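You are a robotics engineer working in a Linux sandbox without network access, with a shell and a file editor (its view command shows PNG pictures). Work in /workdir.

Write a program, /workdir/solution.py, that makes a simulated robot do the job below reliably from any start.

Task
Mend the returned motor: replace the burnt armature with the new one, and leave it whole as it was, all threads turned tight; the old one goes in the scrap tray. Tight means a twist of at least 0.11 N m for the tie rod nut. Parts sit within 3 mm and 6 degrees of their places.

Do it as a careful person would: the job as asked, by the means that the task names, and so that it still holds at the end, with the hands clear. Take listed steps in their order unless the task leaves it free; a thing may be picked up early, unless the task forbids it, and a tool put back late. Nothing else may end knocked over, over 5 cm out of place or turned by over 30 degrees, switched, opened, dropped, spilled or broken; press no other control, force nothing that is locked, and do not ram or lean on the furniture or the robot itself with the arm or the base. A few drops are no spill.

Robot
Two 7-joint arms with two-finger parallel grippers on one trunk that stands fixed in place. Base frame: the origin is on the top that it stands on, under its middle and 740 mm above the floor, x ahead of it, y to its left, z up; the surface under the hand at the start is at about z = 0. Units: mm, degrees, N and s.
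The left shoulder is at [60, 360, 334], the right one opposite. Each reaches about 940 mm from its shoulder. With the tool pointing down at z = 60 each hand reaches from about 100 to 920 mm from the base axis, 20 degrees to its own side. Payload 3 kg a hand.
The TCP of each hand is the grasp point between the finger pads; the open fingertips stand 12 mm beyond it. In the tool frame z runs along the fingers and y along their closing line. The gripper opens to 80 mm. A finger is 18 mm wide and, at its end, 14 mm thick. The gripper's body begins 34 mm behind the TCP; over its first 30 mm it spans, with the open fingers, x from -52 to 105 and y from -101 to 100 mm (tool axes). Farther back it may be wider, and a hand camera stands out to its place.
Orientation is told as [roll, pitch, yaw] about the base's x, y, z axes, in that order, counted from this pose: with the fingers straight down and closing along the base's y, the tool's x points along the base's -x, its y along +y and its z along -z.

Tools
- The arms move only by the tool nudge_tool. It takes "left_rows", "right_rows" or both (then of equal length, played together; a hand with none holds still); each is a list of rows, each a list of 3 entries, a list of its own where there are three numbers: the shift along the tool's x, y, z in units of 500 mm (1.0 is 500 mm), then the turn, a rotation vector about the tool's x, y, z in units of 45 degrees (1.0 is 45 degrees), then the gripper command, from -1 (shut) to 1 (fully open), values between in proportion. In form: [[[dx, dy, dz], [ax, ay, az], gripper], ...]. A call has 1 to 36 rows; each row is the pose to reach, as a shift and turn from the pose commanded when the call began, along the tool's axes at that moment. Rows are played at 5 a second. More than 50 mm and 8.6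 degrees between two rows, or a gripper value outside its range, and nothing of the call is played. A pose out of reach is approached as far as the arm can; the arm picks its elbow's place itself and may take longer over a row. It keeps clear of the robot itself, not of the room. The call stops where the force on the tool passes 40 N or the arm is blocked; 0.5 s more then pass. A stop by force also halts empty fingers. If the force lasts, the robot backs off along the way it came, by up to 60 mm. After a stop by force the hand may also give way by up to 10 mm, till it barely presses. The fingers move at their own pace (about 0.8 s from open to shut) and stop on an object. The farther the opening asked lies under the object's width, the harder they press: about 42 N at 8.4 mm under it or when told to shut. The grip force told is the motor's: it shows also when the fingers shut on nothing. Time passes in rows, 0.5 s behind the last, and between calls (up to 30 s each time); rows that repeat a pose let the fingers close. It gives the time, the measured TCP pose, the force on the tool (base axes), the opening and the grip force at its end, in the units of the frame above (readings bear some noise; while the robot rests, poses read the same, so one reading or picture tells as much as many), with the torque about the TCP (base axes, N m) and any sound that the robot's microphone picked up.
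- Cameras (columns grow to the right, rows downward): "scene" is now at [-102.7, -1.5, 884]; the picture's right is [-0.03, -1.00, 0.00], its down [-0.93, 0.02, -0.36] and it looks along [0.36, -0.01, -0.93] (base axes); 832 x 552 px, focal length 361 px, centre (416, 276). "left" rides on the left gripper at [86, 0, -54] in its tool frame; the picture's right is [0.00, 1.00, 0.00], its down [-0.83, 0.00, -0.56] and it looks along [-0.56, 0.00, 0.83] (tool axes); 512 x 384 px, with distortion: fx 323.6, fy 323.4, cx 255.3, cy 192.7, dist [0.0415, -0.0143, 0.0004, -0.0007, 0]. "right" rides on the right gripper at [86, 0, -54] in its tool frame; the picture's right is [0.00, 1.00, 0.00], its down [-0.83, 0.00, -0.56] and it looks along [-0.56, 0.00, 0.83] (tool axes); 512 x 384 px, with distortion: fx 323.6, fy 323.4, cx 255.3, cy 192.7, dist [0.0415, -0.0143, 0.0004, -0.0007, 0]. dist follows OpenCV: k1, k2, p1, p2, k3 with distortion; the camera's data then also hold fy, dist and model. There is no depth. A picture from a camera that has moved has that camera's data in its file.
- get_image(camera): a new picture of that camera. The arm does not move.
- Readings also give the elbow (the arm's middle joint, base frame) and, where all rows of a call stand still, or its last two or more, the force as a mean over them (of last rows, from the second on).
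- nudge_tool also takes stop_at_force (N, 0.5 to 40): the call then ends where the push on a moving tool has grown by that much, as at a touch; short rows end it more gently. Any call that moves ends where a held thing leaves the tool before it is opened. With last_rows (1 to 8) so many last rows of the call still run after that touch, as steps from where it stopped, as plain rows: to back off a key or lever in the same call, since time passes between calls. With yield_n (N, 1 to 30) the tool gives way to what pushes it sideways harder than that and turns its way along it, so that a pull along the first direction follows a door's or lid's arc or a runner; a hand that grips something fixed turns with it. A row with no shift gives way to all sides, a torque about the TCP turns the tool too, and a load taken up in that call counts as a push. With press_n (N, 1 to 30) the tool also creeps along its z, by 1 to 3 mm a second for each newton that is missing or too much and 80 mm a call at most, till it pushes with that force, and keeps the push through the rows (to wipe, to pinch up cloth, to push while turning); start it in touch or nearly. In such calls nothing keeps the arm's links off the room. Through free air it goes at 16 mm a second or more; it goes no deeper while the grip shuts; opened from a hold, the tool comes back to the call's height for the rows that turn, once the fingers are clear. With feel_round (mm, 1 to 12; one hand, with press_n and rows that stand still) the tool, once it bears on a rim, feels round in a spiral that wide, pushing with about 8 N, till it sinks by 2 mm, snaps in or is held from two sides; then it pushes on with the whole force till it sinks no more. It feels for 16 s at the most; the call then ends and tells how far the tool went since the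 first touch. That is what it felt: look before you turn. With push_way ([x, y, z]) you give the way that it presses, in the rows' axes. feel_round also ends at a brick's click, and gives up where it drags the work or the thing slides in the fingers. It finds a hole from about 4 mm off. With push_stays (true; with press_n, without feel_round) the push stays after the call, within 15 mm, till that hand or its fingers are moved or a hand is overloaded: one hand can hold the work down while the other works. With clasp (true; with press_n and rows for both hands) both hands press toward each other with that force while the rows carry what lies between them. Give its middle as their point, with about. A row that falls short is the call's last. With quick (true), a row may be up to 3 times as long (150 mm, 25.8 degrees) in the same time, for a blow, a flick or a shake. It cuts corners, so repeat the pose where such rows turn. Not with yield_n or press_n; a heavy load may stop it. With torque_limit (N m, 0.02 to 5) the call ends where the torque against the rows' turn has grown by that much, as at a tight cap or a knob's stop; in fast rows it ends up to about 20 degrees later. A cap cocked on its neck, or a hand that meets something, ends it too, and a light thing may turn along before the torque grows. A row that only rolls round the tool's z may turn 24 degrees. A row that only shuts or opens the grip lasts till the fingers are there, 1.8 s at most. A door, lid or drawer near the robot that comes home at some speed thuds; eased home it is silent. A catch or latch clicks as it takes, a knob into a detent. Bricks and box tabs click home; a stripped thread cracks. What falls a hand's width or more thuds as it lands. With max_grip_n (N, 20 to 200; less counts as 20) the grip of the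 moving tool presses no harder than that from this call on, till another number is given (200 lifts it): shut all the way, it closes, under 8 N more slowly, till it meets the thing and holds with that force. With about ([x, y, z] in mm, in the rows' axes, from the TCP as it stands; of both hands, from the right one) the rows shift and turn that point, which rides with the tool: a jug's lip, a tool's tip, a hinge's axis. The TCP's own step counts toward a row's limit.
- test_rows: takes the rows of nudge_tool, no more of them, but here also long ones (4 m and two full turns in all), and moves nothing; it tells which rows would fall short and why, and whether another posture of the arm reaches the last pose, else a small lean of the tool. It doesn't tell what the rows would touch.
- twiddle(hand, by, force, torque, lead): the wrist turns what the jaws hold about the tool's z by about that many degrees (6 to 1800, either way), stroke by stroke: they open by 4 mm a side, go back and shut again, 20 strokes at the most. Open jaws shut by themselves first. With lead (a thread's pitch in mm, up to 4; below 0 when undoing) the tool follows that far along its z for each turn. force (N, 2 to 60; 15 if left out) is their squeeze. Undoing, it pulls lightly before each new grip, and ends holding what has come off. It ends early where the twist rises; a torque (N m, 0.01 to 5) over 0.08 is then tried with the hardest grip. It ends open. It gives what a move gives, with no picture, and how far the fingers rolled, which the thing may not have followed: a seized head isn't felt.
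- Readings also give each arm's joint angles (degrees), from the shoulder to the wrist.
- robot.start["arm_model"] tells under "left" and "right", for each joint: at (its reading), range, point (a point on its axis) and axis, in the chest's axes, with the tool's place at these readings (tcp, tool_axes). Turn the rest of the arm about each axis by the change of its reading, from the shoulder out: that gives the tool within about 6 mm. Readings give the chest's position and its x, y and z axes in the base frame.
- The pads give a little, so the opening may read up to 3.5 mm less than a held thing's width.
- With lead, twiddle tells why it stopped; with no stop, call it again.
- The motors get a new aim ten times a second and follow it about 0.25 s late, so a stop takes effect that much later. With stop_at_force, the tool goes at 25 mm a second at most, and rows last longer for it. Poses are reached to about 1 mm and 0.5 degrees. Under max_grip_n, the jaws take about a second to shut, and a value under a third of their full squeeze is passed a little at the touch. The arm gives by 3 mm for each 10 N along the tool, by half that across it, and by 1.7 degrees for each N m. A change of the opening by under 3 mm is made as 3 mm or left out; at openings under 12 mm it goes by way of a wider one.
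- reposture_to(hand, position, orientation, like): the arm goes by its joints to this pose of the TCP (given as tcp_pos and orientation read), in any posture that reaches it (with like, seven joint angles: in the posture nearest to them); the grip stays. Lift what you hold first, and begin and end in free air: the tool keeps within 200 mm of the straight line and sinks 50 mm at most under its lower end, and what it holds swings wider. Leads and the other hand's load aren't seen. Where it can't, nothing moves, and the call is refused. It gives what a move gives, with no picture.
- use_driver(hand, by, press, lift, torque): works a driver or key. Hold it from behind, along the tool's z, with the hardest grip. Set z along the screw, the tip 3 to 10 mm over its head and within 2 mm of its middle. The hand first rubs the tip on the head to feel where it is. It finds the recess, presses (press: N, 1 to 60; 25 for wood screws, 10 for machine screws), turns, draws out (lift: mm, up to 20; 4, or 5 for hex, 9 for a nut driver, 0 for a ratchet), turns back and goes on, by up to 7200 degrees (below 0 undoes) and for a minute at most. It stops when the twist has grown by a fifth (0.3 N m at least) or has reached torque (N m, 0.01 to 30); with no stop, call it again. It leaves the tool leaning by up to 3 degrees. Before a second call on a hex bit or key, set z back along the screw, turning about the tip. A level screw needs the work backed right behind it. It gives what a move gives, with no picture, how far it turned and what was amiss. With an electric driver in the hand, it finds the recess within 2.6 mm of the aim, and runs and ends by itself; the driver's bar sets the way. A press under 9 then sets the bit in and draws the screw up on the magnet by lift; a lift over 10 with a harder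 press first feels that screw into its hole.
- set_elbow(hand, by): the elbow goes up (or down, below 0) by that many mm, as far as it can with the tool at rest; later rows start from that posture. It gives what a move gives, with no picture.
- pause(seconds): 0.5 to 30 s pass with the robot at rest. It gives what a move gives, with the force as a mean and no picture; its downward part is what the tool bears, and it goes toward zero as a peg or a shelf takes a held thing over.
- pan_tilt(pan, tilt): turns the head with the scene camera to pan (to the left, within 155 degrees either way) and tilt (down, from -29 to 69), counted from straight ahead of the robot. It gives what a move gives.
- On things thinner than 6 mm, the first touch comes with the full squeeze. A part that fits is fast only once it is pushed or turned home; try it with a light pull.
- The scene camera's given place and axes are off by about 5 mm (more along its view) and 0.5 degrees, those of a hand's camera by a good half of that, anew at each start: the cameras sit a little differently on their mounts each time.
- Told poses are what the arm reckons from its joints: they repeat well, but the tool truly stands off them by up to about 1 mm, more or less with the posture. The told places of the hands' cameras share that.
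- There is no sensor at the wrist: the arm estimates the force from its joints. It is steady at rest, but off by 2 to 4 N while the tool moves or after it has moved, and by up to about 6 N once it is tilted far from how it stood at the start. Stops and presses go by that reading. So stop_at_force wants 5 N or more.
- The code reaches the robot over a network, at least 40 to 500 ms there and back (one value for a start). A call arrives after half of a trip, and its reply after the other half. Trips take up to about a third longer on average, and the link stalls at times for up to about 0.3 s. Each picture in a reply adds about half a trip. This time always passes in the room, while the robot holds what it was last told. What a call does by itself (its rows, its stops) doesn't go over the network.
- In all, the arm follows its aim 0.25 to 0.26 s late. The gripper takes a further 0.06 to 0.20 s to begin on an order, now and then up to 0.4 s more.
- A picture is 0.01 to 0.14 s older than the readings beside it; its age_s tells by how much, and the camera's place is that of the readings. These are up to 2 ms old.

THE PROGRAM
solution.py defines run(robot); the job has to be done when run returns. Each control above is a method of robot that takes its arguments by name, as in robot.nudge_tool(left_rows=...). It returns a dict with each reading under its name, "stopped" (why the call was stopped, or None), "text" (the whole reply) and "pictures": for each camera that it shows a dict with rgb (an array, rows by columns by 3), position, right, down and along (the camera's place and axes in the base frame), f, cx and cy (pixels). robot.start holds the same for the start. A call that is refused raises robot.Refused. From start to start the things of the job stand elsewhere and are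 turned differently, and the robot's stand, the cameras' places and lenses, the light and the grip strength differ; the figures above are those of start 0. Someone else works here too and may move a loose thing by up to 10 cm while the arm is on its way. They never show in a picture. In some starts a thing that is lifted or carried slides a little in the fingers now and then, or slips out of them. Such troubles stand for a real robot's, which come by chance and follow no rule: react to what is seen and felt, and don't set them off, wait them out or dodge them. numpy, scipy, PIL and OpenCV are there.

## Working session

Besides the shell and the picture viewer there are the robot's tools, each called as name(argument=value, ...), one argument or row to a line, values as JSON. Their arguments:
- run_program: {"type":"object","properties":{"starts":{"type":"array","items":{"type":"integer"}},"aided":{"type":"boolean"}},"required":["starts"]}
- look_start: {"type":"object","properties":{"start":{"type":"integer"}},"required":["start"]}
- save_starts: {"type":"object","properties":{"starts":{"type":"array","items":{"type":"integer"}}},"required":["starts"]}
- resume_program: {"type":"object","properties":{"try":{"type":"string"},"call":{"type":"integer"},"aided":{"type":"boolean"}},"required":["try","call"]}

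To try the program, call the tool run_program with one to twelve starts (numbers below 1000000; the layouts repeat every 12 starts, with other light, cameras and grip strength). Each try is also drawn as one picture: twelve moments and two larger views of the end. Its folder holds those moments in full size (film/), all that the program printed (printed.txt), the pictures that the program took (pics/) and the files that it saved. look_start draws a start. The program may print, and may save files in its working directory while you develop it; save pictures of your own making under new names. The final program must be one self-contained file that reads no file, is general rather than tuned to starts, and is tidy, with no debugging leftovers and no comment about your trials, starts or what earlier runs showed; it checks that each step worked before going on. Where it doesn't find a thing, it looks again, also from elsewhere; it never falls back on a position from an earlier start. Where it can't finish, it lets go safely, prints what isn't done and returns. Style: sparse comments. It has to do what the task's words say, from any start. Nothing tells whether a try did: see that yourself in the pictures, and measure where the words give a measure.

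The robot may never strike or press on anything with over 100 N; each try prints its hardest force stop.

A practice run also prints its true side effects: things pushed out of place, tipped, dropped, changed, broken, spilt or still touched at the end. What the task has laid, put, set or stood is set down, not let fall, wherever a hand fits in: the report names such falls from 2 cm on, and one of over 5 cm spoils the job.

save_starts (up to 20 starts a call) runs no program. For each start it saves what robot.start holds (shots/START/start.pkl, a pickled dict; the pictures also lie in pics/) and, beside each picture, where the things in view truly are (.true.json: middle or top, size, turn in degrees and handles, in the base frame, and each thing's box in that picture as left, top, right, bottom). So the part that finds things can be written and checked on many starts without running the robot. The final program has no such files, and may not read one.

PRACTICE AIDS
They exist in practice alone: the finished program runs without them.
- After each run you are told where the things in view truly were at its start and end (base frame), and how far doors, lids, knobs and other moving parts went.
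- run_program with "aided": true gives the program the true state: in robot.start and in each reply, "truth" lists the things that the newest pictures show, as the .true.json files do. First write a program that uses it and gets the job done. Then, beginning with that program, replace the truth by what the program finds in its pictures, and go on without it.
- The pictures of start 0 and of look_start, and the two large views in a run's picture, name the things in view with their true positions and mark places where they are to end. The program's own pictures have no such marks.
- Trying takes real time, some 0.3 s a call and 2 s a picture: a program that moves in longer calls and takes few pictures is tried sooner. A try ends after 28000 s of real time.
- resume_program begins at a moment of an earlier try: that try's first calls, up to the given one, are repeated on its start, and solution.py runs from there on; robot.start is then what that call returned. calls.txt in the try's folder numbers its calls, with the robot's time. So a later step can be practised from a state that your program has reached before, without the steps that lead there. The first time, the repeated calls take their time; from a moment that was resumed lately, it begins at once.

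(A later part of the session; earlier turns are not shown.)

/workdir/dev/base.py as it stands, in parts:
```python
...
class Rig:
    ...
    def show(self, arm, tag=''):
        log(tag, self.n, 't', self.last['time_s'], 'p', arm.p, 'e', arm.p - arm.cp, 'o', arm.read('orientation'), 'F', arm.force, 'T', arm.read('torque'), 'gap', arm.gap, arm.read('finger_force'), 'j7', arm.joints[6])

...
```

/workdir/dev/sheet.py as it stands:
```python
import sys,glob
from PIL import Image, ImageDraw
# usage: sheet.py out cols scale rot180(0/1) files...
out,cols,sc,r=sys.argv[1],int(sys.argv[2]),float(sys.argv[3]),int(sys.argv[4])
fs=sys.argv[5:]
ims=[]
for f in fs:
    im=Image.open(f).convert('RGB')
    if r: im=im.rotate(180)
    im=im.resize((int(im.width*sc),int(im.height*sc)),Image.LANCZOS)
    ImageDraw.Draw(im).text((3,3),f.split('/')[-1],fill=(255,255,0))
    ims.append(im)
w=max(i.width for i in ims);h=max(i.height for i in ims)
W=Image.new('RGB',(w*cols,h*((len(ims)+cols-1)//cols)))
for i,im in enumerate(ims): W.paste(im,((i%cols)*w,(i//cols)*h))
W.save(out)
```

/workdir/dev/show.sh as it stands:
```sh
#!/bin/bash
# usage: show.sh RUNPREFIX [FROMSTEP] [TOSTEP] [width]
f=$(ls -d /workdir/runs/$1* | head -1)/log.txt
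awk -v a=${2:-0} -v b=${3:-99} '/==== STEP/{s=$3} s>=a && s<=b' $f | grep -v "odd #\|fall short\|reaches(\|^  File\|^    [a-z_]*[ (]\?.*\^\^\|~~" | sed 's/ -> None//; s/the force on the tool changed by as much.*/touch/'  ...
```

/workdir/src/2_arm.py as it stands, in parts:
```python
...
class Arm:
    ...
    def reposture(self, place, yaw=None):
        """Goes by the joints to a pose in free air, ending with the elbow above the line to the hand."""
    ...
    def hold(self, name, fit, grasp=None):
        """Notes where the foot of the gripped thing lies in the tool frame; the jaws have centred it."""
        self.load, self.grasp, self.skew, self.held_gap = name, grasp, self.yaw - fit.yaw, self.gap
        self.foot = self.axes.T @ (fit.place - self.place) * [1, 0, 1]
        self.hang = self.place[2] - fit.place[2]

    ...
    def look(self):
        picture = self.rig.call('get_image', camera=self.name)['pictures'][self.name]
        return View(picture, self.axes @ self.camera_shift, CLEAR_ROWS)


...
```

run_program(
  starts=[96,97,98,99,100,101,102,103,104,105,106,107],
  aided=true,
)

```text
start 96: the program ran to its end; ended at 1564 s after 741 calls; force stops 0; side effects: none; picture: runs/035_start96/film.png
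truly, at the start (base frame, mm): motor housing middle [210.0, 0.0, 76.0], turned -90.0 degrees; new armature middle [131.0, -195.0, 15.0], turned -110.0 degrees; brush ring middle [210.0, 0.0, 82.0], turned -90.0 degrees; end shield middle [210.0, 0.0, 101.0], turned -90.0 degrees; tie rod nut middle [210.0, 31.0, 122.0], turned -90.0 degrees; tie rod nut middle [210.0, -31.0, 122.0], turned -90.0 degrees; scrap tray top [304.0, 300.0, 4.0], turned -63.0 degrees; returned motor leaflet middle [400.0, -90.0, 133.0], turned -89.0 degrees; scrap tray middle [304.0, 300.0, 15.0], turned -63.0 degrees; parts bin middle [545.0, 520.0, 35.0], turned -90.0 degrees
truly, at the end (base frame, mm): motor housing middle [210.0, 0.0, 76.0], turned -89.0 degrees; new armature middle [209.0, -1.0, 64.0], turned -141.0 degrees; brush ring middle [209.0, 0.0, 82.0], turned -89.0 degrees; end shield middle [210.0, -1.0, 101.0], turned -89.0 degrees; tie rod nut middle [209.0, 31.0, 122.0], turned 164.0 degrees; tie rod nut middle [210.0, -31.0, 122.0], turned -170.0 degrees; burnt armature middle [304.0, 296.0, 19.0], turned -64.0 degrees; scrap tray top [304.0, 300.0, 4.0], turned -63.0 degrees
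The motor is mended and the burnt armature is in the scrap tray.

start 97: the program ran to its end; ended at 1679 s after 764 calls; force stops 0; side effects: none; picture: runs/035_start97/film.png
truly, at the start (base frame, mm): motor housing middle [210.0, -150.0, 76.0], turned -90.0 degrees; new armature middle [317.0, -256.0, 15.0], turned 134.0 degrees; brush ring middle [210.0, -150.0, 82.0], turned -90.0 degrees; end shield middle [210.0, -150.0, 101.0], turned -90.0 degrees; tie rod nut middle [210.0, -119.0, 122.0], turned -90.0 degrees; tie rod nut middle [210.0, -181.0, 122.0], turned -90.0 degrees; scrap tray top [251.0, 192.0, 4.0], turned -104.0 degrees; returned motor leaflet middle [504.0, -189.0, 133.0], turned -86.0 degrees; parts bin middle [545.0, -670.0, 35.0], turned -90.0 degrees
truly, at the end (base frame, mm): motor housing middle [210.0, -150.0, 76.0], turned -90.0 degrees; new armature middle [209.0, -151.0, 64.0], turned -169.0 degrees; brush ring middle [210.0, -151.0, 82.0], turned -91.0 degrees; end shield middle [209.0, -151.0, 101.0], turned -91.0 degrees; tie rod nut middle [210.0, -119.0, 122.0], turned 179.0 degrees; tie rod nut middle [209.0, -181.0, 122.0], turned -179.0 degrees; burnt armature middle [250.0, 191.0, 19.0], turned 166.0 degrees; scrap tray top [251.0, 192.0, 4.0], turned -104.0 degrees
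The motor is mended and the burnt armature is in the scrap tray.

start 98: the program ran to its end; ended at 709 s after 435 calls; force stops 0; side effects: rm burnt is still touched; picture: runs/035_start98/film.png
truly, at the start (base frame, mm): motor housing middle [210.0, -150.0, 76.0], turned -90.0 degrees; new armature middle [332.0, -263.0, 15.0], turned 130.0 degrees; brush ring middle [210.0, -150.0, 82.0], turned -90.0 degrees; end shield middle [210.0, -150.0, 101.0], turned -90.0 degrees; tie rod nut middle [210.0, -119.0, 122.0], turned -90.0 degrees; tie rod nut middle [210.0, -181.0, 122.0], turned -90.0 degrees; scrap tray top [204.0, 197.0, 4.0], turned -124.0 degrees; returned motor leaflet middle [501.0, -91.0, 133.0], turned -91.0 degrees; parts bin middle [545.0, -670.0, 35.0], turned -90.0 degrees
truly, at the end (base frame, mm): motor housing middle [210.0, -150.0, 76.0], turned -89.0 degrees; new armature middle [286.0, -27.0, 15.0], turned 93.0 degrees; brush ring middle [380.0, 270.0, 6.0], turned -2.0 degrees; rear bearing middle [389.0, 186.0, 4.0], turned -30.0 degrees; end shield middle [208.0, 30.0, 14.0], turned -149.0 degrees; tie rod nut middle [353.0, 114.0, 7.0], turned -69.0 degrees; tie rod nut middle [328.0, 162.0, 7.0], turned -112.0 degrees; burnt armature middle [377.0, 358.0, 150.0], turned -78.0 degrees; scrap tray top [204.0, 197.0, 4.0], turned -124.0 degrees; parts bin middle [545.0, 370.0, 35.0], turned -90.0 degrees; scrap tray middle [204.0, 197.0, 15.0], turned -124.0 degrees; parts bin middle [545.0, 730.0, 35.0], turned -90.0 degrees
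Trouble in "scrap the old armature": the hand has no room to take the tray
Trouble in "scrap the old armature": the hand has no room to take the tray
Trouble in "scrap the old armature": the hand has no room to take the tray
Trouble in "scrap the old armature": the hand has no room to take the tray
Trouble in "scrap the old armature": the hand has no room to take the tray
Trouble in "scrap the old armature": the hand has no room to take the tray
Trouble in "scrap the old armature": the hand has no room to take the tray
Trouble in letting go: the right hand fell short of its aim
Trouble in letting go: the right hand fell short of its aim
Not done: scrap the old armature, fit the armature, fit the ring, fit the spacer, fit the bearing, fit the shield, fit the first nut, fit the second nut, tighten the nuts, check the motor

start 99: the program ran to its end; ended at 213 s after 280 calls; force stops 0; side effects: none; picture: runs/035_start99/film.png
truly, at the start (base frame, mm): motor housing middle [210.0, -150.0, 76.0], turned -90.0 degrees; new armature middle [324.0, -341.0, 15.0], turned -110.0 degrees; brush ring middle [210.0, -150.0, 82.0], turned -90.0 degrees; end shield middle [210.0, -150.0, 101.0], turned -90.0 degrees; tie rod nut middle [210.0, -119.0, 122.0], turned -90.0 degrees; tie rod nut middle [210.0, -181.0, 122.0], turned -90.0 degrees; scrap tray top [216.0, 120.0, 4.0], turned -80.0 degrees; returned motor leaflet middle [493.0, -195.0, 133.0], turned -88.0 degrees; parts bin middle [545.0, -670.0, 35.0], turned -90.0 degrees; scrap tray middle [216.0, 120.0, 15.0], turned -80.0 degrees
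truly, at the end (base frame, mm): motor housing middle [210.0, -150.0, 76.0], turned -90.0 degrees; new armature middle [324.0, -341.0, 15.0], turned -110.0 degrees; brush ring middle [210.0, -150.0, 82.0], turned -90.0 degrees; end shield middle [210.0, -150.0, 101.0], turned -90.0 degrees; tie rod nut middle [210.0, -119.0, 122.0], turned -90.0 degrees; tie rod nut middle [210.0, -181.0, 122.0], turned -90.0 degrees; burnt armature middle [210.0, -150.0, 64.0], turned -90.0 degrees; scrap tray top [216.0, 120.0, 4.0], turned -80.0 degrees
Trouble in "lay the new armature ready": the armature has moved
Trouble in "lay the new armature ready": the right hand fell short of its aim
Trouble in "lay the new armature ready": the right hand fell short of its aim
Trouble in "lay the new armature ready": the right hand fell short of its aim
Trouble in "lay the new armature ready": the right hand fell short of its aim
Trouble in "lay the new armature ready": the armature has moved
Trouble in "lay the new armature ready": the right hand fell short of its aim
Not done: lay the new armature ready, take off the first nut, take off the second nut, take off the shield, take out the old armature, take off the bearing, take off the spacer, take off the ring, scrap the old armature, fit the armature, fit the ring, fit the spacer, fit the bearing, fit the shield, fit the first nut, fit the second nut, tighten the nuts, check the motor

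start 100: the program ran to its end; ended at 1675 s after 863 calls; force stops 1, the hardest at 40 N; side effects: none; picture: runs/035_start100/film.png
truly, at the start (base frame, mm): motor housing middle [210.0, -150.0, 76.0], turned -90.0 degrees; new armature middle [95.0, -142.0, 15.0], turned -74.0 degrees; brush ring middle [210.0, -150.0, 82.0], turned -90.0 degrees; end shield middle [210.0, -150.0, 101.0], turned -90.0 degrees; tie rod nut middle [210.0, -119.0, 122.0], turned -90.0 degrees; tie rod nut middle [210.0, -181.0, 122.0], turned -90.0 degrees; scrap tray top [246.0, 179.0, 4.0], turned -76.0 degrees; returned motor leaflet middle [461.0, -218.0, 133.0], turned -74.0 degrees; parts bin middle [545.0, -670.0, 35.0], turned -90.0 degrees
truly, at the end (base frame, mm): 
Trouble in "take off the ring": something lies in the way of the ring
Trouble in "take off the ring": something lies in the way of the ring
Trouble in "take off the ring": something lies in the way of the ring
Trouble in "take off the ring": something lies in the way of the ring
Trouble in "fit the ring": the ring does not go on
Trouble in "fit the second nut": the second nut slipped out of the left hand
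Trouble in "fit the second nut": the second nut has moved
Trouble in "fit the second nut": the second nut has moved
Trouble in "fit the second nut": the second nut has moved
Trouble in "fit the second nut": the second nut has moved
Trouble in "fit the second nut": the second nut has moved
Trouble in "fit the second nut": the second nut has moved
Not done: fit the second nut, tighten the nuts, check the motor

start 101: the program ran to its end; ended at 200 s after 131 calls; force stops 0; side effects: none; picture: runs/035_start101/film.png
truly, at the start (base frame, mm): motor housing middle [210.0, -150.0, 76.0], turned -90.0 degrees; new armature middle [340.0, -311.0, 15.0], turned 48.0 degrees; brush ring middle [210.0, -150.0, 82.0], turned -90.0 degrees; end shield middle [210.0, -150.0, 101.0], turned -90.0 degrees; tie rod nut middle [210.0, -119.0, 122.0], turned -90.0 degrees; tie rod nut middle [210.0, -181.0, 122.0], turned -90.0 degrees; scrap tray top [158.0, 88.0, 4.0], turned -89.0 degrees; returned motor leaflet middle [510.0, -77.0, 133.0], turned -93.0 degrees; parts bin middle [545.0, -670.0, 35.0], turned -90.0 degrees
truly, at the end (base frame, mm): motor housing middle [210.0, -150.0, 76.0], turned -90.0 degrees; new armature middle [340.0, -311.0, 15.0], turned 48.0 degrees; brush ring middle [210.0, -150.0, 82.0], turned -90.0 degrees; end shield middle [210.0, -150.0, 101.0], turned -90.0 degrees; tie rod nut middle [210.0, -119.0, 122.0], turned -90.0 degrees; tie rod nut middle [210.0, -181.0, 122.0], turned -90.0 degrees; scrap tray top [158.0, 88.0, 4.0], turned -89.0 degrees
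Trouble in "lay the new armature ready": the armature has moved
Trouble in "lay the new armature ready": the armature has moved
Trouble in "lay the new armature ready": the armature has moved
Trouble in "lay the new armature ready": the armature has moved
Trouble in "lay the new armature ready": the armature has moved
Trouble in "lay the new armature ready": the armature has moved
Trouble in "lay the new armature ready": the armature has moved
Not done: lay the new armature ready, take off the first nut, take off the second nut, take off the shield, take out the old armature, take off the bearing, take off the spacer, take off the ring, scrap the old armature, fit the armature, fit the ring, fit the spacer, fit the bearing, fit the shield, fit the first nut, fit the second nut, tighten the nuts, check the motor

start 102: the program ran to its end; ended at 270 s after 164 calls; force stops 0; side effects: none; picture: runs/035_start102/film.png
truly, at the start (base frame, mm): motor housing middle [210.0, -150.0, 76.0], turned -90.0 degrees; new armature middle [275.0, -271.0, 15.0], turned 137.0 degrees; brush ring middle [210.0, -150.0, 82.0], turned -90.0 degrees; end shield middle [210.0, -150.0, 101.0], turned -90.0 degrees; tie rod nut middle [210.0, -119.0, 122.0], turned -90.0 degrees; tie rod nut middle [210.0, -181.0, 122.0], turned -90.0 degrees; scrap tray top [181.0, 173.0, 4.0], turned -105.0 degrees; returned motor leaflet middle [491.0, -31.0, 133.0], turned -86.0 degrees; parts bin middle [545.0, -670.0, 35.0], turned -90.0 degrees
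truly, at the end (base frame, mm): motor housing middle [210.0, -150.0, 76.0], turned -90.0 degrees; new armature middle [381.0, -185.0, 15.0], turned -144.0 degrees; brush ring middle [210.0, -150.0, 82.0], turned -90.0 degrees; end shield middle [210.0, -150.0, 101.0], turned -90.0 degrees; tie rod nut middle [210.0, -119.0, 122.0], turned -90.0 degrees; tie rod nut middle [210.0, -181.0, 122.0], turned -90.0 degrees; scrap tray top [181.0, 173.0, 4.0], turned -105.0 degrees
Trouble in "lay the new armature ready": the armature slipped out of the left hand
Trouble in "lay the new armature ready": the armature has moved
Trouble in "lay the new armature ready": the armature has moved
Trouble in "lay the new armature ready": the armature has moved
Trouble in "lay the new armature ready": the armature has moved
Trouble in "lay the new armature ready": the armature has moved
Trouble in "lay the new armature ready": the armature has moved
Not done: lay the new armature ready, take off the first nut, take off the second nut, take off the shield, take out the old armature, take off the bearing, take off the spacer, take off the ring, scrap the old armature, fit the armature, fit the ring, fit the spacer, fit the bearing, fit the shield, fit the first nut, fit the second nut, tighten the nuts, check the motor

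start 103: the program ran to its end; ended at 1432 s after 667 calls; force stops 0; side effects: none; picture: runs/035_start103/film.png
truly, at the start (base frame, mm): motor housing middle [210.0, 50.0, 76.0], turned -90.0 degrees; new armature middle [236.0, -38.0, 15.0], turned -162.0 degrees; brush ring middle [210.0, 50.0, 82.0], turned -90.0 degrees; end shield middle [210.0, 50.0, 101.0], turned -90.0 degrees; tie rod nut middle [210.0, 81.0, 122.0], turned -90.0 degrees; tie rod nut middle [210.0, 19.0, 122.0], turned -90.0 degrees; scrap tray top [321.0, 361.0, 4.0], turned -87.0 degrees; returned motor leaflet middle [457.0, -4.0, 133.0], turned -78.0 degrees; parts bin middle [545.0, 570.0, 35.0], turned -90.0 degrees; scrap tray middle [321.0, 361.0, 15.0], turned -87.0 degrees
truly, at the end (base frame, mm): motor housing middle [210.0, 50.0, 76.0], turned -89.0 degrees; new armature middle [210.0, 49.0, 64.0], turned 143.0 degrees; brush ring middle [345.0, -91.0, 6.0], turned 107.0 degrees; brass spacer middle [329.0, -209.0, 4.0], turned -1.0 degrees; rear bearing middle [318.0, -269.0, 4.0], turned 121.0 degrees; end shield middle [189.0, -61.0, 14.0], turned 165.0 degrees; tie rod nut middle [306.0, -29.0, 7.0], turned -70.0 degrees; tie rod nut middle [332.0, -153.0, 7.0], turned -62.0 degrees; burnt armature middle [320.0, 356.0, 19.0], turned -37.0 degrees; scrap tray top [321.0, 361.0, 4.0], turned -87.0 degrees
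Trouble in "take off the shield": the shield slipped out of the left hand
Trouble in "fit the armature": the armature slipped out of the right hand
Trouble in "fit the armature": the left hand was stopped: stopped in row 13 (left hand): the arm was blocked (arm near the other arm); the commanded pose is now the measured one
Trouble in "fit the ring": the ring does not go on
Trouble in "fit the ring": the ring slipped out of the left hand
Trouble in "fit the ring": the hand has no room to take the ring
Trouble in "fit the ring": the hand has no room to take the ring
Trouble in "fit the ring": the hand has no room to take the ring
Trouble in "fit the ring": the hand has no room to take the ring
Trouble in "fit the ring": the hand has no room to take the ring
Not done: fit the ring, fit the spacer, fit the bearing, fit the shield, fit the first nut, fit the second nut, tighten the nuts, check the motor

start 104: the program ran to its end; ended at 1714 s after 794 calls; force stops 0; side effects: none; picture: runs/035_start104/film.png
truly, at the start (base frame, mm): motor housing middle [210.0, -150.0, 76.0], turned -90.0 degrees; new armature middle [276.0, -41.0, 15.0], turned -62.0 degrees; brush ring middle [210.0, -150.0, 82.0], turned -90.0 degrees; end shield middle [210.0, -150.0, 101.0], turned -90.0 degrees; tie rod nut middle [210.0, -119.0, 122.0], turned -90.0 degrees; tie rod nut middle [210.0, -181.0, 122.0], turned -90.0 degrees; scrap tray top [254.0, 181.0, 4.0], turned -68.0 degrees; returned motor leaflet middle [471.0, -270.0, 133.0], turned -78.0 degrees; parts bin middle [545.0, -670.0, 35.0], turned -90.0 degrees
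truly, at the end (base frame, mm): motor housing middle [210.0, -150.0, 76.0], turned -91.0 degrees; new armature middle [210.0, -150.0, 64.0], turned 169.0 degrees; brush ring middle [210.0, -150.0, 82.0], turned -91.0 degrees; end shield middle [210.0, -151.0, 101.0], turned -91.0 degrees; tie rod nut middle [210.0, -119.0, 122.0], turned -169.0 degrees; tie rod nut middle [210.0, -181.0, 122.0], turned -178.0 degrees; burnt armature middle [249.0, 181.0, 19.0], turned 22.0 degrees; scrap tray top [254.0, 181.0, 4.0], turned -68.0 degrees
Trouble in "fit the ring": the ring does not go on
The motor is mended and the burnt armature is in the scrap tray.

start 105: the program ran to its end; ended at 845 s after 395 calls; force stops 0; side effects: none; picture: runs/035_start105/film.png
truly, at the start (base frame, mm): motor housing middle [210.0, -150.0, 76.0], turned -90.0 degrees; new armature middle [244.0, -267.0, 15.0], turned -96.0 degrees; brush ring middle [210.0, -150.0, 82.0], turned -90.0 degrees; end shield middle [210.0, -150.0, 101.0], turned -90.0 degrees; tie rod nut middle [210.0, -119.0, 122.0], turned -90.0 degrees; tie rod nut middle [210.0, -181.0, 122.0], turned -90.0 degrees; scrap tray top [177.0, 139.0, 4.0], turned -106.0 degrees; returned motor leaflet middle [472.0, -79.0, 133.0], turned -81.0 degrees; parts bin middle [545.0, -670.0, 35.0], turned -90.0 degrees
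truly, at the end (base frame, mm): motor housing middle [210.0, -150.0, 76.0], turned -89.0 degrees; new armature middle [319.0, 289.0, 15.0], turned -60.0 degrees; brush ring middle [355.0, 450.0, 22.0], turned 140.0 degrees; end shield middle [330.0, -235.0, 14.0], turned 1.0 degrees; tie rod nut middle [196.0, -31.0, 7.0], turned -158.0 degrees; burnt armature middle [348.0, 426.0, 15.0], turned 60.0 degrees; scrap tray top [177.0, 139.0, 4.0], turned -106.0 degrees
Trouble in "take off the bearing": the bearing slipped out of the left hand
Trouble in "take off the bearing": the bearing slipped out of the left hand
Trouble in "take off the spacer": the left hand closed to 18 mm on a thing of 12 mm
Trouble in "take off the spacer": the left hand closed to 18 mm on a thing of 12 mm
Trouble in "take off the spacer": the left hand closed to 18 mm on a thing of 12 mm
Trouble in "take off the spacer": the left hand closed to 18 mm on a thing of 12 mm
Trouble in "take off the spacer": the left hand closed to 18 mm on a thing of 12 mm
Trouble in "take off the spacer": the left hand closed to 18 mm on a thing of 12 mm
Trouble in "take off the spacer": the left hand closed to 18 mm on a thing of 12 mm
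Not done: take off the spacer, take off the ring, scrap the old armature, fit the armature, fit the ring, fit the spacer, fit the bearing, fit the shield, fit the first nut, fit the second nut, tighten the nuts, check the motor

start 106: the program ran to its end; ended at 1800 s after 911 calls; force stops 0; side effects: none; picture: runs/035_start106/film.png
truly, at the start (base frame, mm): motor housing middle [210.0, -150.0, 76.0], turned -90.0 degrees; new armature middle [99.0, -171.0, 15.0], turned 165.0 degrees; brush ring middle [210.0, -150.0, 82.0], turned -90.0 degrees; end shield middle [210.0, -150.0, 101.0], turned -90.0 degrees; tie rod nut middle [210.0, -119.0, 122.0], turned -90.0 degrees; tie rod nut middle [210.0, -181.0, 122.0], turned -90.0 degrees; scrap tray top [203.0, 109.0, 4.0], turned -98.0 degrees; returned motor leaflet middle [447.0, -253.0, 133.0], turned -96.0 degrees; parts bin middle [545.0, -670.0, 35.0], turned -90.0 degrees
truly, at the end (base frame, mm): motor housing middle [210.0, -150.0, 76.0], turned -90.0 degrees; new armature middle [209.0, -150.0, 64.0], turned -3.0 degrees; brush ring middle [209.0, -151.0, 82.0], turned 90.0 degrees; end shield middle [210.0, -151.0, 101.0], turned -90.0 degrees; tie rod nut middle [210.0, -119.0, 122.0], turned -168.0 degrees; tie rod nut middle [210.0, -181.0, 122.0], turned 141.0 degrees; burnt armature middle [209.0, 108.0, 19.0], turned -9.0 degrees; scrap tray top [203.0, 109.0, 4.0], turned -98.0 degrees
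Trouble in "fit the ring": the ring does not go on
The motor is mended and the burnt armature is in the scrap tray.

start 107: the program ran to its end; ended at 2195 s after 1056 calls; force stops 0; side effects: none; picture: runs/035_start107/film.png
truly, at the start (base frame, mm): motor housing middle [210.0, -50.0, 76.0], turned -90.0 degrees; new armature middle [299.0, -141.0, 15.0], turned 100.0 degrees; brush ring middle [210.0, -50.0, 82.0], turned -90.0 degrees; end shield middle [210.0, -50.0, 101.0], turned -90.0 degrees; tie rod nut middle [210.0, -19.0, 122.0], turned -90.0 degrees; tie rod nut middle [210.0, -81.0, 122.0], turned -90.0 degrees; scrap tray top [135.0, 157.0, 4.0], turned -77.0 degrees; returned motor leaflet middle [522.0, 32.0, 133.0], turned -89.0 degrees; parts bin middle [545.0, 470.0, 35.0], turned -90.0 degrees; parts bin middle [545.0, -570.0, 35.0], turned -90.0 degrees
truly, at the end (base frame, mm): motor housing middle [209.0, -49.0, 76.0], turned -90.0 degrees; new armature middle [380.0, -213.0, 15.0], turned 32.0 degrees; brush ring middle [353.0, 78.0, 6.0], turned 149.0 degrees; brass spacer middle [365.0, -66.0, 4.0], turned -4.0 degrees; rear bearing middle [364.0, -271.0, 4.0], turned -180.0 degrees; end shield middle [291.0, 164.0, 14.0], turned -149.0 degrees; tie rod nut middle [316.0, -42.0, 7.0], turned 110.0 degrees; tie rod nut middle [364.0, -6.0, 7.0], turned -56.0 degrees; burnt armature middle [134.0, 156.0, 19.0], turned -78.0 degrees; scrap tray top [135.0, 157.0, 4.0], turned -77.0 degrees
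Trouble in "take off the ring": the left hand closed to 19 mm on a thing of 44 mm
Trouble in "fit the armature": the armature does not go on
Trouble in "fit the armature": the armature does not go on
Trouble in "fit the armature": the armature does not go on
Trouble in "fit the armature": the armature does not go on
Trouble in "fit the armature": the armature does not go on
Trouble in "fit the armature": the armature does not go on
Trouble in "fit the armature": the armature does not go on
Not done: fit the armature, fit the ring, fit the spacer, fit the bearing, fit the shield, fit the first nut, fit the second nut, tighten the nuts, check the motor
```

```bash
cd /workdir
cat > dev/b.sh <<'EOF'
#!/bin/bash
# usage: b.sh RUN FROM TO [grep -v extra] [width]
/workdir/dev/show.sh $1 ${2:-0} ${3:-99} 900 | grep -v "reposture(\[\|\.look()\|truth scrap\|> measure\|> confirm\|\.hold(\|STOP.*touch\|> spot_for\|> present\|free_hands\|> recover\|${4:-XXXX}" | sed 's/ypr\[[^]]*\] e\[[^]]*\]//; s/ j\[.*//; s/<function[^>]*>[^>]*>[^>]*>//; s/<generator[^>]*>//; s/  */ /g; s/\[ /[/g' | cut -c1-${5:-150}
EOF
chmod +x dev/b.sh; dev/b.sh 035_start101 1 1 | head -32; echo; dev/b.sh 035_start102 1 1 | head -48
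```

```text
 ==== STEP 1 lay the new armature ready after call 21 t 33.8
 > plan_bench()
 > ready_spare()
 > find(armature)
 locate(ARMATURE Fit(0.86 [347.54 -302.37 0. ] 228.8) 14) -> Fit(0.72 [343.8 -306.51 0. ] 227.4) 
 locate(ARMATURE Fit(0.72 [343.8 -306.51 0. ] 227.4) 14) -> Fit(0.75 [345.24 -306.63 0. ] 227.6) 
 < measure -> Fit(0.72 [344.52 -306.57 0. ] 227.5) 
 < find -> L 
 best_grasp(L [240] armature) -> Grasp([0. 0. 17.5] [30. 50. 10. 0. 0. 1.25]) 
 > take(L armature Grasp([0. 0. 17.5] [30. 50. 10. 0. 0. 1.25]))
 !! confirm(L armature) the armature has moved 
 !! take(L armature Grasp([0. 0. 17.5] [30. 50. 10. 0. 0. 1.25])) the armature has moved 
 !! ready_spare() the armature has moved 
 !! plan_bench() the armature has moved 
 ==== STEP 1 lay the new armature ready after call 36 t 57.5
 > plan_bench()
 > ready_spare()
 > find(armature)
 locate(ARMATURE Fit(0.72 [344.52 -306.57 0. ] 227.5) 14) -> Fit(0.72 [344.36 -306.13 0. ] 227.4) 
 locate(ARMATURE Fit(0.72 [344.36 -306.13 0. ] 227.4) 14) -> Fit(0.74 [344.91 -306.54 0. ] 227.6) 
 < measure -> Fit(0.72 [344.64 -306.33 0. ] 227.5) 
 < find -> L 
 best_grasp(L [240] armature) -> Grasp([0. 0. 17.5] [30. 50. 10. 0. 0. 1.25]) 
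 > take(L armature Grasp([0. 0. 17.5] [30. 50. 10. 0. 0. 1.25]))
 !! confirm(L armature) the armature has moved 
 !! take(L armature Grasp([0. 0. 17.5] [30. 50. 10. 0. 0. 1.25])) the armature has moved 
 !! ready_spare() the armature has moved 
 !! plan_bench() the armature has moved 
 ==== STEP 1 lay the new armature ready after call 51 t 79.0
 > plan_bench()
 > ready_spare()
 > find(armature)

 ==== STEP 1 lay the new armature ready after call 23 t 45.5
 > plan_bench()
 > ready_spare()
 > find(armature)
 locate(ARMATURE Fit(0.67 [270.82 -271.59 0. ] 321.5) 14) -> Fit(0.65 [268.69 -266.17 0. ] 317.1) 
 locate(ARMATURE Fit(0.65 [268.69 -266.17 0. ] 317.1) 14) -> Fit(0.66 [268.86 -266.25 0. ] 317.2) 
 < measure -> Fit(0.65 [268.77 -266.21 0. ] 317.2) 
 < find -> L 
 best_grasp(L [240] armature) -> Grasp([0. 0. 24.22] [30. 56. 160. 0. 12. 6.5]) 
 > take(L armature Grasp([0. 0. 24.22] [30. 56. 160. 0. 12. 6.5]))
 L.feel([268.77 -266.21 24.22]) -> False | #41 t75 p[268.4 -265.6 24. ] F[-0.5 -1.2 0.8] T0.22 gap 56.1/0
 L.close_on(30 2.50) | #42 t77 p[269.8 -265.1 23.5] F[1.9 0.5 0.6] T0.28 gap 28.9/36
 > park(L)
 < spot_for -> Fit(17.86 [280. 6. 0.] 330.0) 
 > set_down(L Fit(17.86 [280. 6. 0.] 330.0) Grasp([0. 0. 24.22] [30. 56. 180. 0. 12. 6.5]))
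 !! set_down(L Fit(17.86 [280. 6. 0.] 330.0) Grasp([0. 0. 24.22] [30. 56. 180. 0. 12. 6.5])) the armature slipped out of the left hand 
 !! park(L) the armature slipped out of the left hand 
 !! ready_spare() the armature slipped out of the left hand 
 !! plan_bench() the armature slipped out of the left hand 
 > find(armature )
 truth new armature [381.0, -185.0, 15.0] yaw -144.0 tilt 90
 search(ARMATURE [268.4 -266.2 0. ] 160 ) -> Fit(0.41 [369.44 -174.12 0. ] 302.4) 
 locate(ARMATURE Fit(0.41 [369.44 -174.12 0. ] 302.4) 14) -> Fit(0.72 [376.55 -179.62 0. ] 306.5) 
 locate(ARMATURE Fit(0.72 [376.55 -179.62 0. ] 306.5) 30) -> Fit(0.52 [377.09 -179.67 0. ] 306.1) 
 < measure -> Fit(0.52 [376.82 -179.65 0. ] 306.3) 
 < find -> L 
 ==== STEP 1 lay the new armature ready after call 60 t 98.9
 > plan_bench()
 > ready_spare()
 > find(armature)
 locate(ARMATURE Fit(0.52 [376.82 -179.65 0. ] 306.3) 14) -> Fit(0.56 [377.52 -180.09 0. ] 306.3) 
 locate(ARMATURE Fit(0.56 [377.52 -180.09 0. ] 306.3) 30) -> Fit(0.70 [376.51 -179.71 0. ] 306.4) 
 < measure -> Fit(0.56 [377.01 -179.9 0. ] 306.4) 
 < find -> L 
 best_grasp(L [240] armature) -> Grasp([-36. 0. 23.54] [5. 47.5 30. 0. 12. 15.75]) 
 > take(L armature Grasp([-36. 0. 23.54] [5. 47.5 30. 0. 12. 15.75]))
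 !! confirm(L armature) the armature has moved 
 !! take(L armature Grasp([-36. 0. 23.54] [5. 47.5 30. 0. 12. 15.75])) the armature has moved 
 !! ready_spare() the armature has moved 
 !! plan_bench() the armature has moved 
 ==== STEP 1 lay the new armature ready after call 76 t 124.7
 > plan_bench()
 > ready_spare()
 > find(armature)
 locate(ARMATURE Fit(0.56 [377.01 -179.9 0. ] 306.4) 14) -> Fit(0.56 [377.04 -179.89 0. ] 306.3) 
 locate(ARMATURE Fit(0.56 [377.04 -179.89 0. ] 306.3) 30) -> Fit(0.70 [376.51 -179.54 0. ] 306.5) 
 < measure -> Fit(0.56 [376.77 -179.72 0. ] 306.4) 
 < find -> L 
```

```bash
cd /workdir && for r in 101 102 100; do ls runs/035_start$r/pics | grep png | tail -4 | tr '\n' ' '; echo; done; dev/b.sh 035_start100 16 16 "locate" | sed -n '1,42p'
```

```text
131_left.png 138_left.png 142_left.png 148_left.png 
162_left.png 168_left.png 172_left.png 180_left.png 
908_left.png 911_left.png 912_left.png 918_left.png 
 ==== STEP 16 fit the second nut after call 710 t 1472.3
 > fit(second nut)
 truth motor housing [210.0, -149.0, 76.0] yaw -90.0 tilt 0
 truth new armature [210.0, -150.0, 64.0] yaw -167.0 tilt 0
 truth brush ring [210.0, -149.0, 82.0] yaw -90.0 tilt 0
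 truth rear bearing [210.0, -150.0, 106.0] yaw -89.0 tilt 0
 truth end shield [210.0, -149.0, 102.0] yaw -90.0 tilt 0
 truth tie rod nut [210.0, -118.0, 123.0] yaw 119.0 tilt 0
 < measure -> Fit(1.00 [210.1 -179.64 0. ] 0.0) 
 > fetch(second nut)
 > find(second nut)
 < measure -> Fit(0.85 [351.19 222.43 0. ] 30.0) 
 < find -> L 
 > posture(L second nut)
 < posture -> upright 
 best_grasp(L [48] second nut) -> Grasp([0. 0. 15.] [14.5 30.5 0. 0. 0. 0. ]) 
 > take(L second nut Grasp([0. 0. 15.] [14.5 30.5 0. 0. 0. 0. ]))
 L.feel([351.19 222.43 15. ]) -> False | #726 t1500 p[351.4 222.6 15. ] F[-1.1 -1.2 0.5] T0.02 gap 29.9/0
 L.close_on(14.50 2.50) | #727 t1501 p[351.4 222.5 14.9] F[-1.1 -1.3 0.6] T0.02 gap 13.8/42
 > lower_onto(second nut)
 !! lower_onto(second nut) the second nut slipped out of the left hand 
 !! fit(second nut) the second nut slipped out of the left hand 
 > find(second nut )
 search(NUT [340.6 11.8 0. ] 160 ) -> Fit(0.48 [201. 106.13 0. ] 0.0) 
 < measure -> Fit(0.36 [205.69 91.27 6.58] 0.0) 
 < find -> L 
 ==== STEP 16 fit the second nut after call 741 t 1522.9
 > fit(second nut)
 < measure -> Fit(0.95 [210.59 -179.57 0. ] 0.0) 
 > fetch(second nut)
 > find(second nut)
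 < measure -> Fit(0.36 [207.28 92.43 8.96] 0.0) 
 < find -> L 
 > posture(L second nut)
 < posture -> lying 
 > tip_over(L second nut range(0, 360, 30))
 best_grasp(L [12] second nut) -> Grasp([-0. -2.47 15.84] [14.5 30.5 270. 45. 0. 0. ]) 
 > take(L second nut Grasp([-0. -2.47 15.84] [14.5 30.5 270. 45. 0. 0. ]) 6)
 !! confirm(L second nut) the second nut has moved 
 !! take(L second nut Grasp([-0. -2.47 15.84] [14.5 30.5 270. 45. 0. 0. ]) 6) the second nut has moved 
 !! tip_over(L second nut range(0, 360, 30)) the second nut has moved 
 !! fetch(second nut) the second nut has moved 
```

```bash
cd /workdir && grep "truth tie rod nut" runs/035_start100/log.txt | tail -4; grep -n "slipped out" -B2 runs/035_start100/log.txt | head -4 | cut -c1-200; ls runs/035_start100/pics | grep png | tail -32 | tr '\n' ' '; P=runs/035_start100/pics; python dev/sheet.py /tmp/a.png 3 0.8 0 runs/035_start101/pics/148_left.png runs/035_start102/pics/180_left.png runs/035_start102/pics/172_left.png $P/918_left.png $P/911_left.png $(ls $P/*left.png | awk -F/ '{split($4,a,"_"); if (a[1]+0>775) print}' | head -1)
```

```text
        truth tie rod nut [210.0, -181.0, 122.0] yaw -90.0 tilt 0
        truth tie rod nut [292.0, 54.0, 7.0] yaw -145.0 tilt 0
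        truth tie rod nut [351.0, 222.0, 7.0] yaw -42.0 tilt 0
          truth tie rod nut [210.0, -118.0, 123.0] yaw 119.0 tilt 0
713-    L.hold(second nut Fit(0.85 [351.19 222.43   0.  ] 30.0) Grasp([ 0.  0. 15.] [14.5 30.5  0.   0.   0.   0. ])) -> None | #727 t1501 p[351.4 222.5  14.9] ypr[29.9 -0.2  0.1] e[ 0.21  0.07 -0.1 ]
714-  > lower_onto(second nut)
715:   !! lower_onto(second nut) the second nut slipped out of the left hand 
716:  !! fit(second nut) the second nut slipped out of the left hand 
800_left.png 803_left.png 809_left.png 812_left.png 815_left.png 816_left.png 822_left.png 828_left.png 831_left.png 834_left.png 835_left.png 841_left.png 847_left.png 851_left.png 854_left.png 855_left.png 861_left.png 867_left.png 870_left.png 873_left.png 874_left.png 880_left.png 886_left.png 889_left.png 892_left.png 893_left.png 899_left.png 905_left.png 908_left.png 911_left.png 912_left.png 918_left.png 
```

View /tmp/a.png

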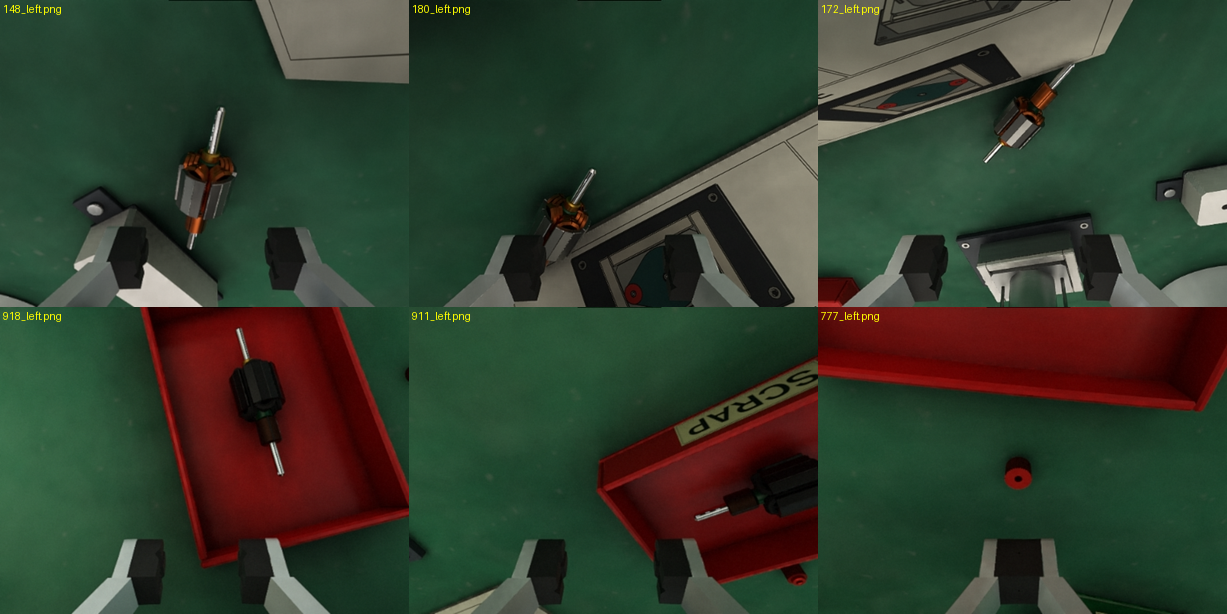

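```bash
cd /workdir && ls runs/035_start100/film | tail -5; P=runs/035_start100; python - <<'EOF'
import cv2,glob
f=sorted(glob.glob('/workdir/runs/035_start100/film/*'))
print(f[-3:])
im=cv2.imread('/workdir/runs/035_start100/film.png'); h=im.shape[0]
cv2.imwrite('/tmp/a.png',cv2.resize(im[600:,:640],None,fx=1.6,fy=1.6,interpolation=cv2.INTER_CUBIC))
EOF
dev/b.sh 035_start100 8 8 "locate" | cut -c1-170 | head -40; grep -n "force on the tool passed" runs/035_start100/log.txt | cut -c1-120
```

```text
07_799s.png
08_985s.png
09_1155s.png
10_1424s.png
11_1675s.png
['/workdir/runs/035_start100/film/09_1155s.png', '/workdir/runs/035_start100/film/10_1424s.png', '/workdir/runs/035_start100/film/11_1675s.png']
 ==== STEP 8 take off the ring after call 248 t 557.0
 > strip(ring 73.50)
 R.feel([320. 98.19 349.15]) -> False | #255 t580 p[320.1 97.9 348.9] F[-2.5 -0.7 -3. ] T-0.03 gap 28.9/41
 > grip_at([320. 100. 378.5] -90 44 39.20)
 L.feel([320. 100. 378.5]) -> False | #259 t587 p[320.7 100.3 378.8] F[-0.3 -0.8 0.1] T-0.06 gap 79.6/0
 L.close_on(44) | #260 t589 p[320.5 100.7 379.8] F[3. 1.1 2. ] T0.03 gap 43.4/42
 L.feel([320. 100. 427.7]) -> False | #261 t594 p[320.3 100.4 428.8] F[0.2 -0.2 -0.7] T-0.02 gap 43.4/42
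 > park(L)
 < spot_for -> Fit(18.05 [208. 6. 0.] 270.0) 
 > set_down(L Fit(18.05 [208. 6. 0.] 270.0) Grasp([0. 0. 14.] [44. 60. 0. 0. 0. 0.]))
 L.feel([208. 6. 12.]) -> True | #272 t620 p[208.7 6. 35.6] F[0.3 -1.3 -0.7] T-0.06 gap 43.4/42
 !! set_down(L Fit(18.05 [208. 6. 0.] 270.0) Grasp([0. 0. 14.] [44. 60. 0. 0. 0. 0.])) something lies in the way of the ring 
 !! park(L) something lies in the way of the ring 
 !! strip(ring 73.50) something lies in the way of the ring 
 > park(L)
 < spot_for -> Fit(-1.25 [304. 462. 0.] 30.0) 
 > set_down(L Fit(-1.25 [304. 462. 0.] 30.0) Grasp([0. 0. 14.] [44. 60. 0. 0. 0. 0.]))
 L.feel([304. 462. 12.]) -> True | #278 t637 p[304.4 461.7 35.2] F[0.3 -2.2 -0.3] T-0.01 gap 43.4/42
 !! set_down(L Fit(-1.25 [304. 462. 0.] 30.0) Grasp([0. 0. 14.] [44. 60. 0. 0. 0. 0.])) something lies in the way of the ring 
 !! park(L) something lies in the way of the ring 
 !! recover() something lies in the way of the ring 
 > park(L)
 < spot_for -> Fit(-3.50 [316. -258. 0.] 30.0) 
 > set_down(L Fit(-3.50 [316. -258. 0.] 30.0) Grasp([0. 0. 14.] [44. 60. 0. 0. 0. 0.]))
 L.feel([316. -258. 12.]) -> True | #287 t659 p[314.5 -258.1 34.8] F[0.6 -1.3 -0.6] T-0.01 gap 43.4/42
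 !! set_down(L Fit(-3.50 [316. -258. 0.] 30.0) Grasp([0. 0. 14.] [44. 60. 0. 0. 0. 0.])) something lies in the way of the ring 
 !! park(L) something lies in the way of the ring 
 !! recover() something lies in the way of the ring 
 > park(L)
 < spot_for -> Fit(-4.00 [112. -138. 0.] 0.0) 
 > set_down(L Fit(-4.00 [112. -138. 0.] 0.0) Grasp([0. 0. 14.] [44. 60. 0. 0. 0. 0.]))
 L.feel([112. -138. 12.]) -> True | #293 t675 p[111.8 -138.1 34.8] F[0.9 -1.8 0.5] T-0.02 gap 43.4/42
 !! set_down(L Fit(-4.00 [112. -138. 0.] 0.0) Grasp([0. 0. 14.] [44. 60. 0. 0. 0. 0.])) something lies in the way of the ring 
 !! park(L) something lies in the way of the ring 
 !! recover() something lies in the way of the ring 
 > park(L)
 < spot_for -> Fit(-4.56 [364. 90. 0.] 270.0) 
 > set_down(L Fit(-4.56 [364. 90. 0.] 270.0) Grasp([0. 0. 14.] [44. 60. 0. 0. 0. 0.]))
 L.feel([364. 90. 12.]) -> True | #299 t691 p[363.7 89.6 21.8] F[-1.5 -2.2 1. ] T-0.02 gap 43.4/42
 L.release(59.40) | #300 t692 p[363.7 89.6 21.7] F[-1.2 -2.3 0. ] T-0.01 gap 59.3/0
444:        STOP #476 nudge_tool stopped in row 1 (left hand): the force on the tool passed its limit at 40 N (the readi
```

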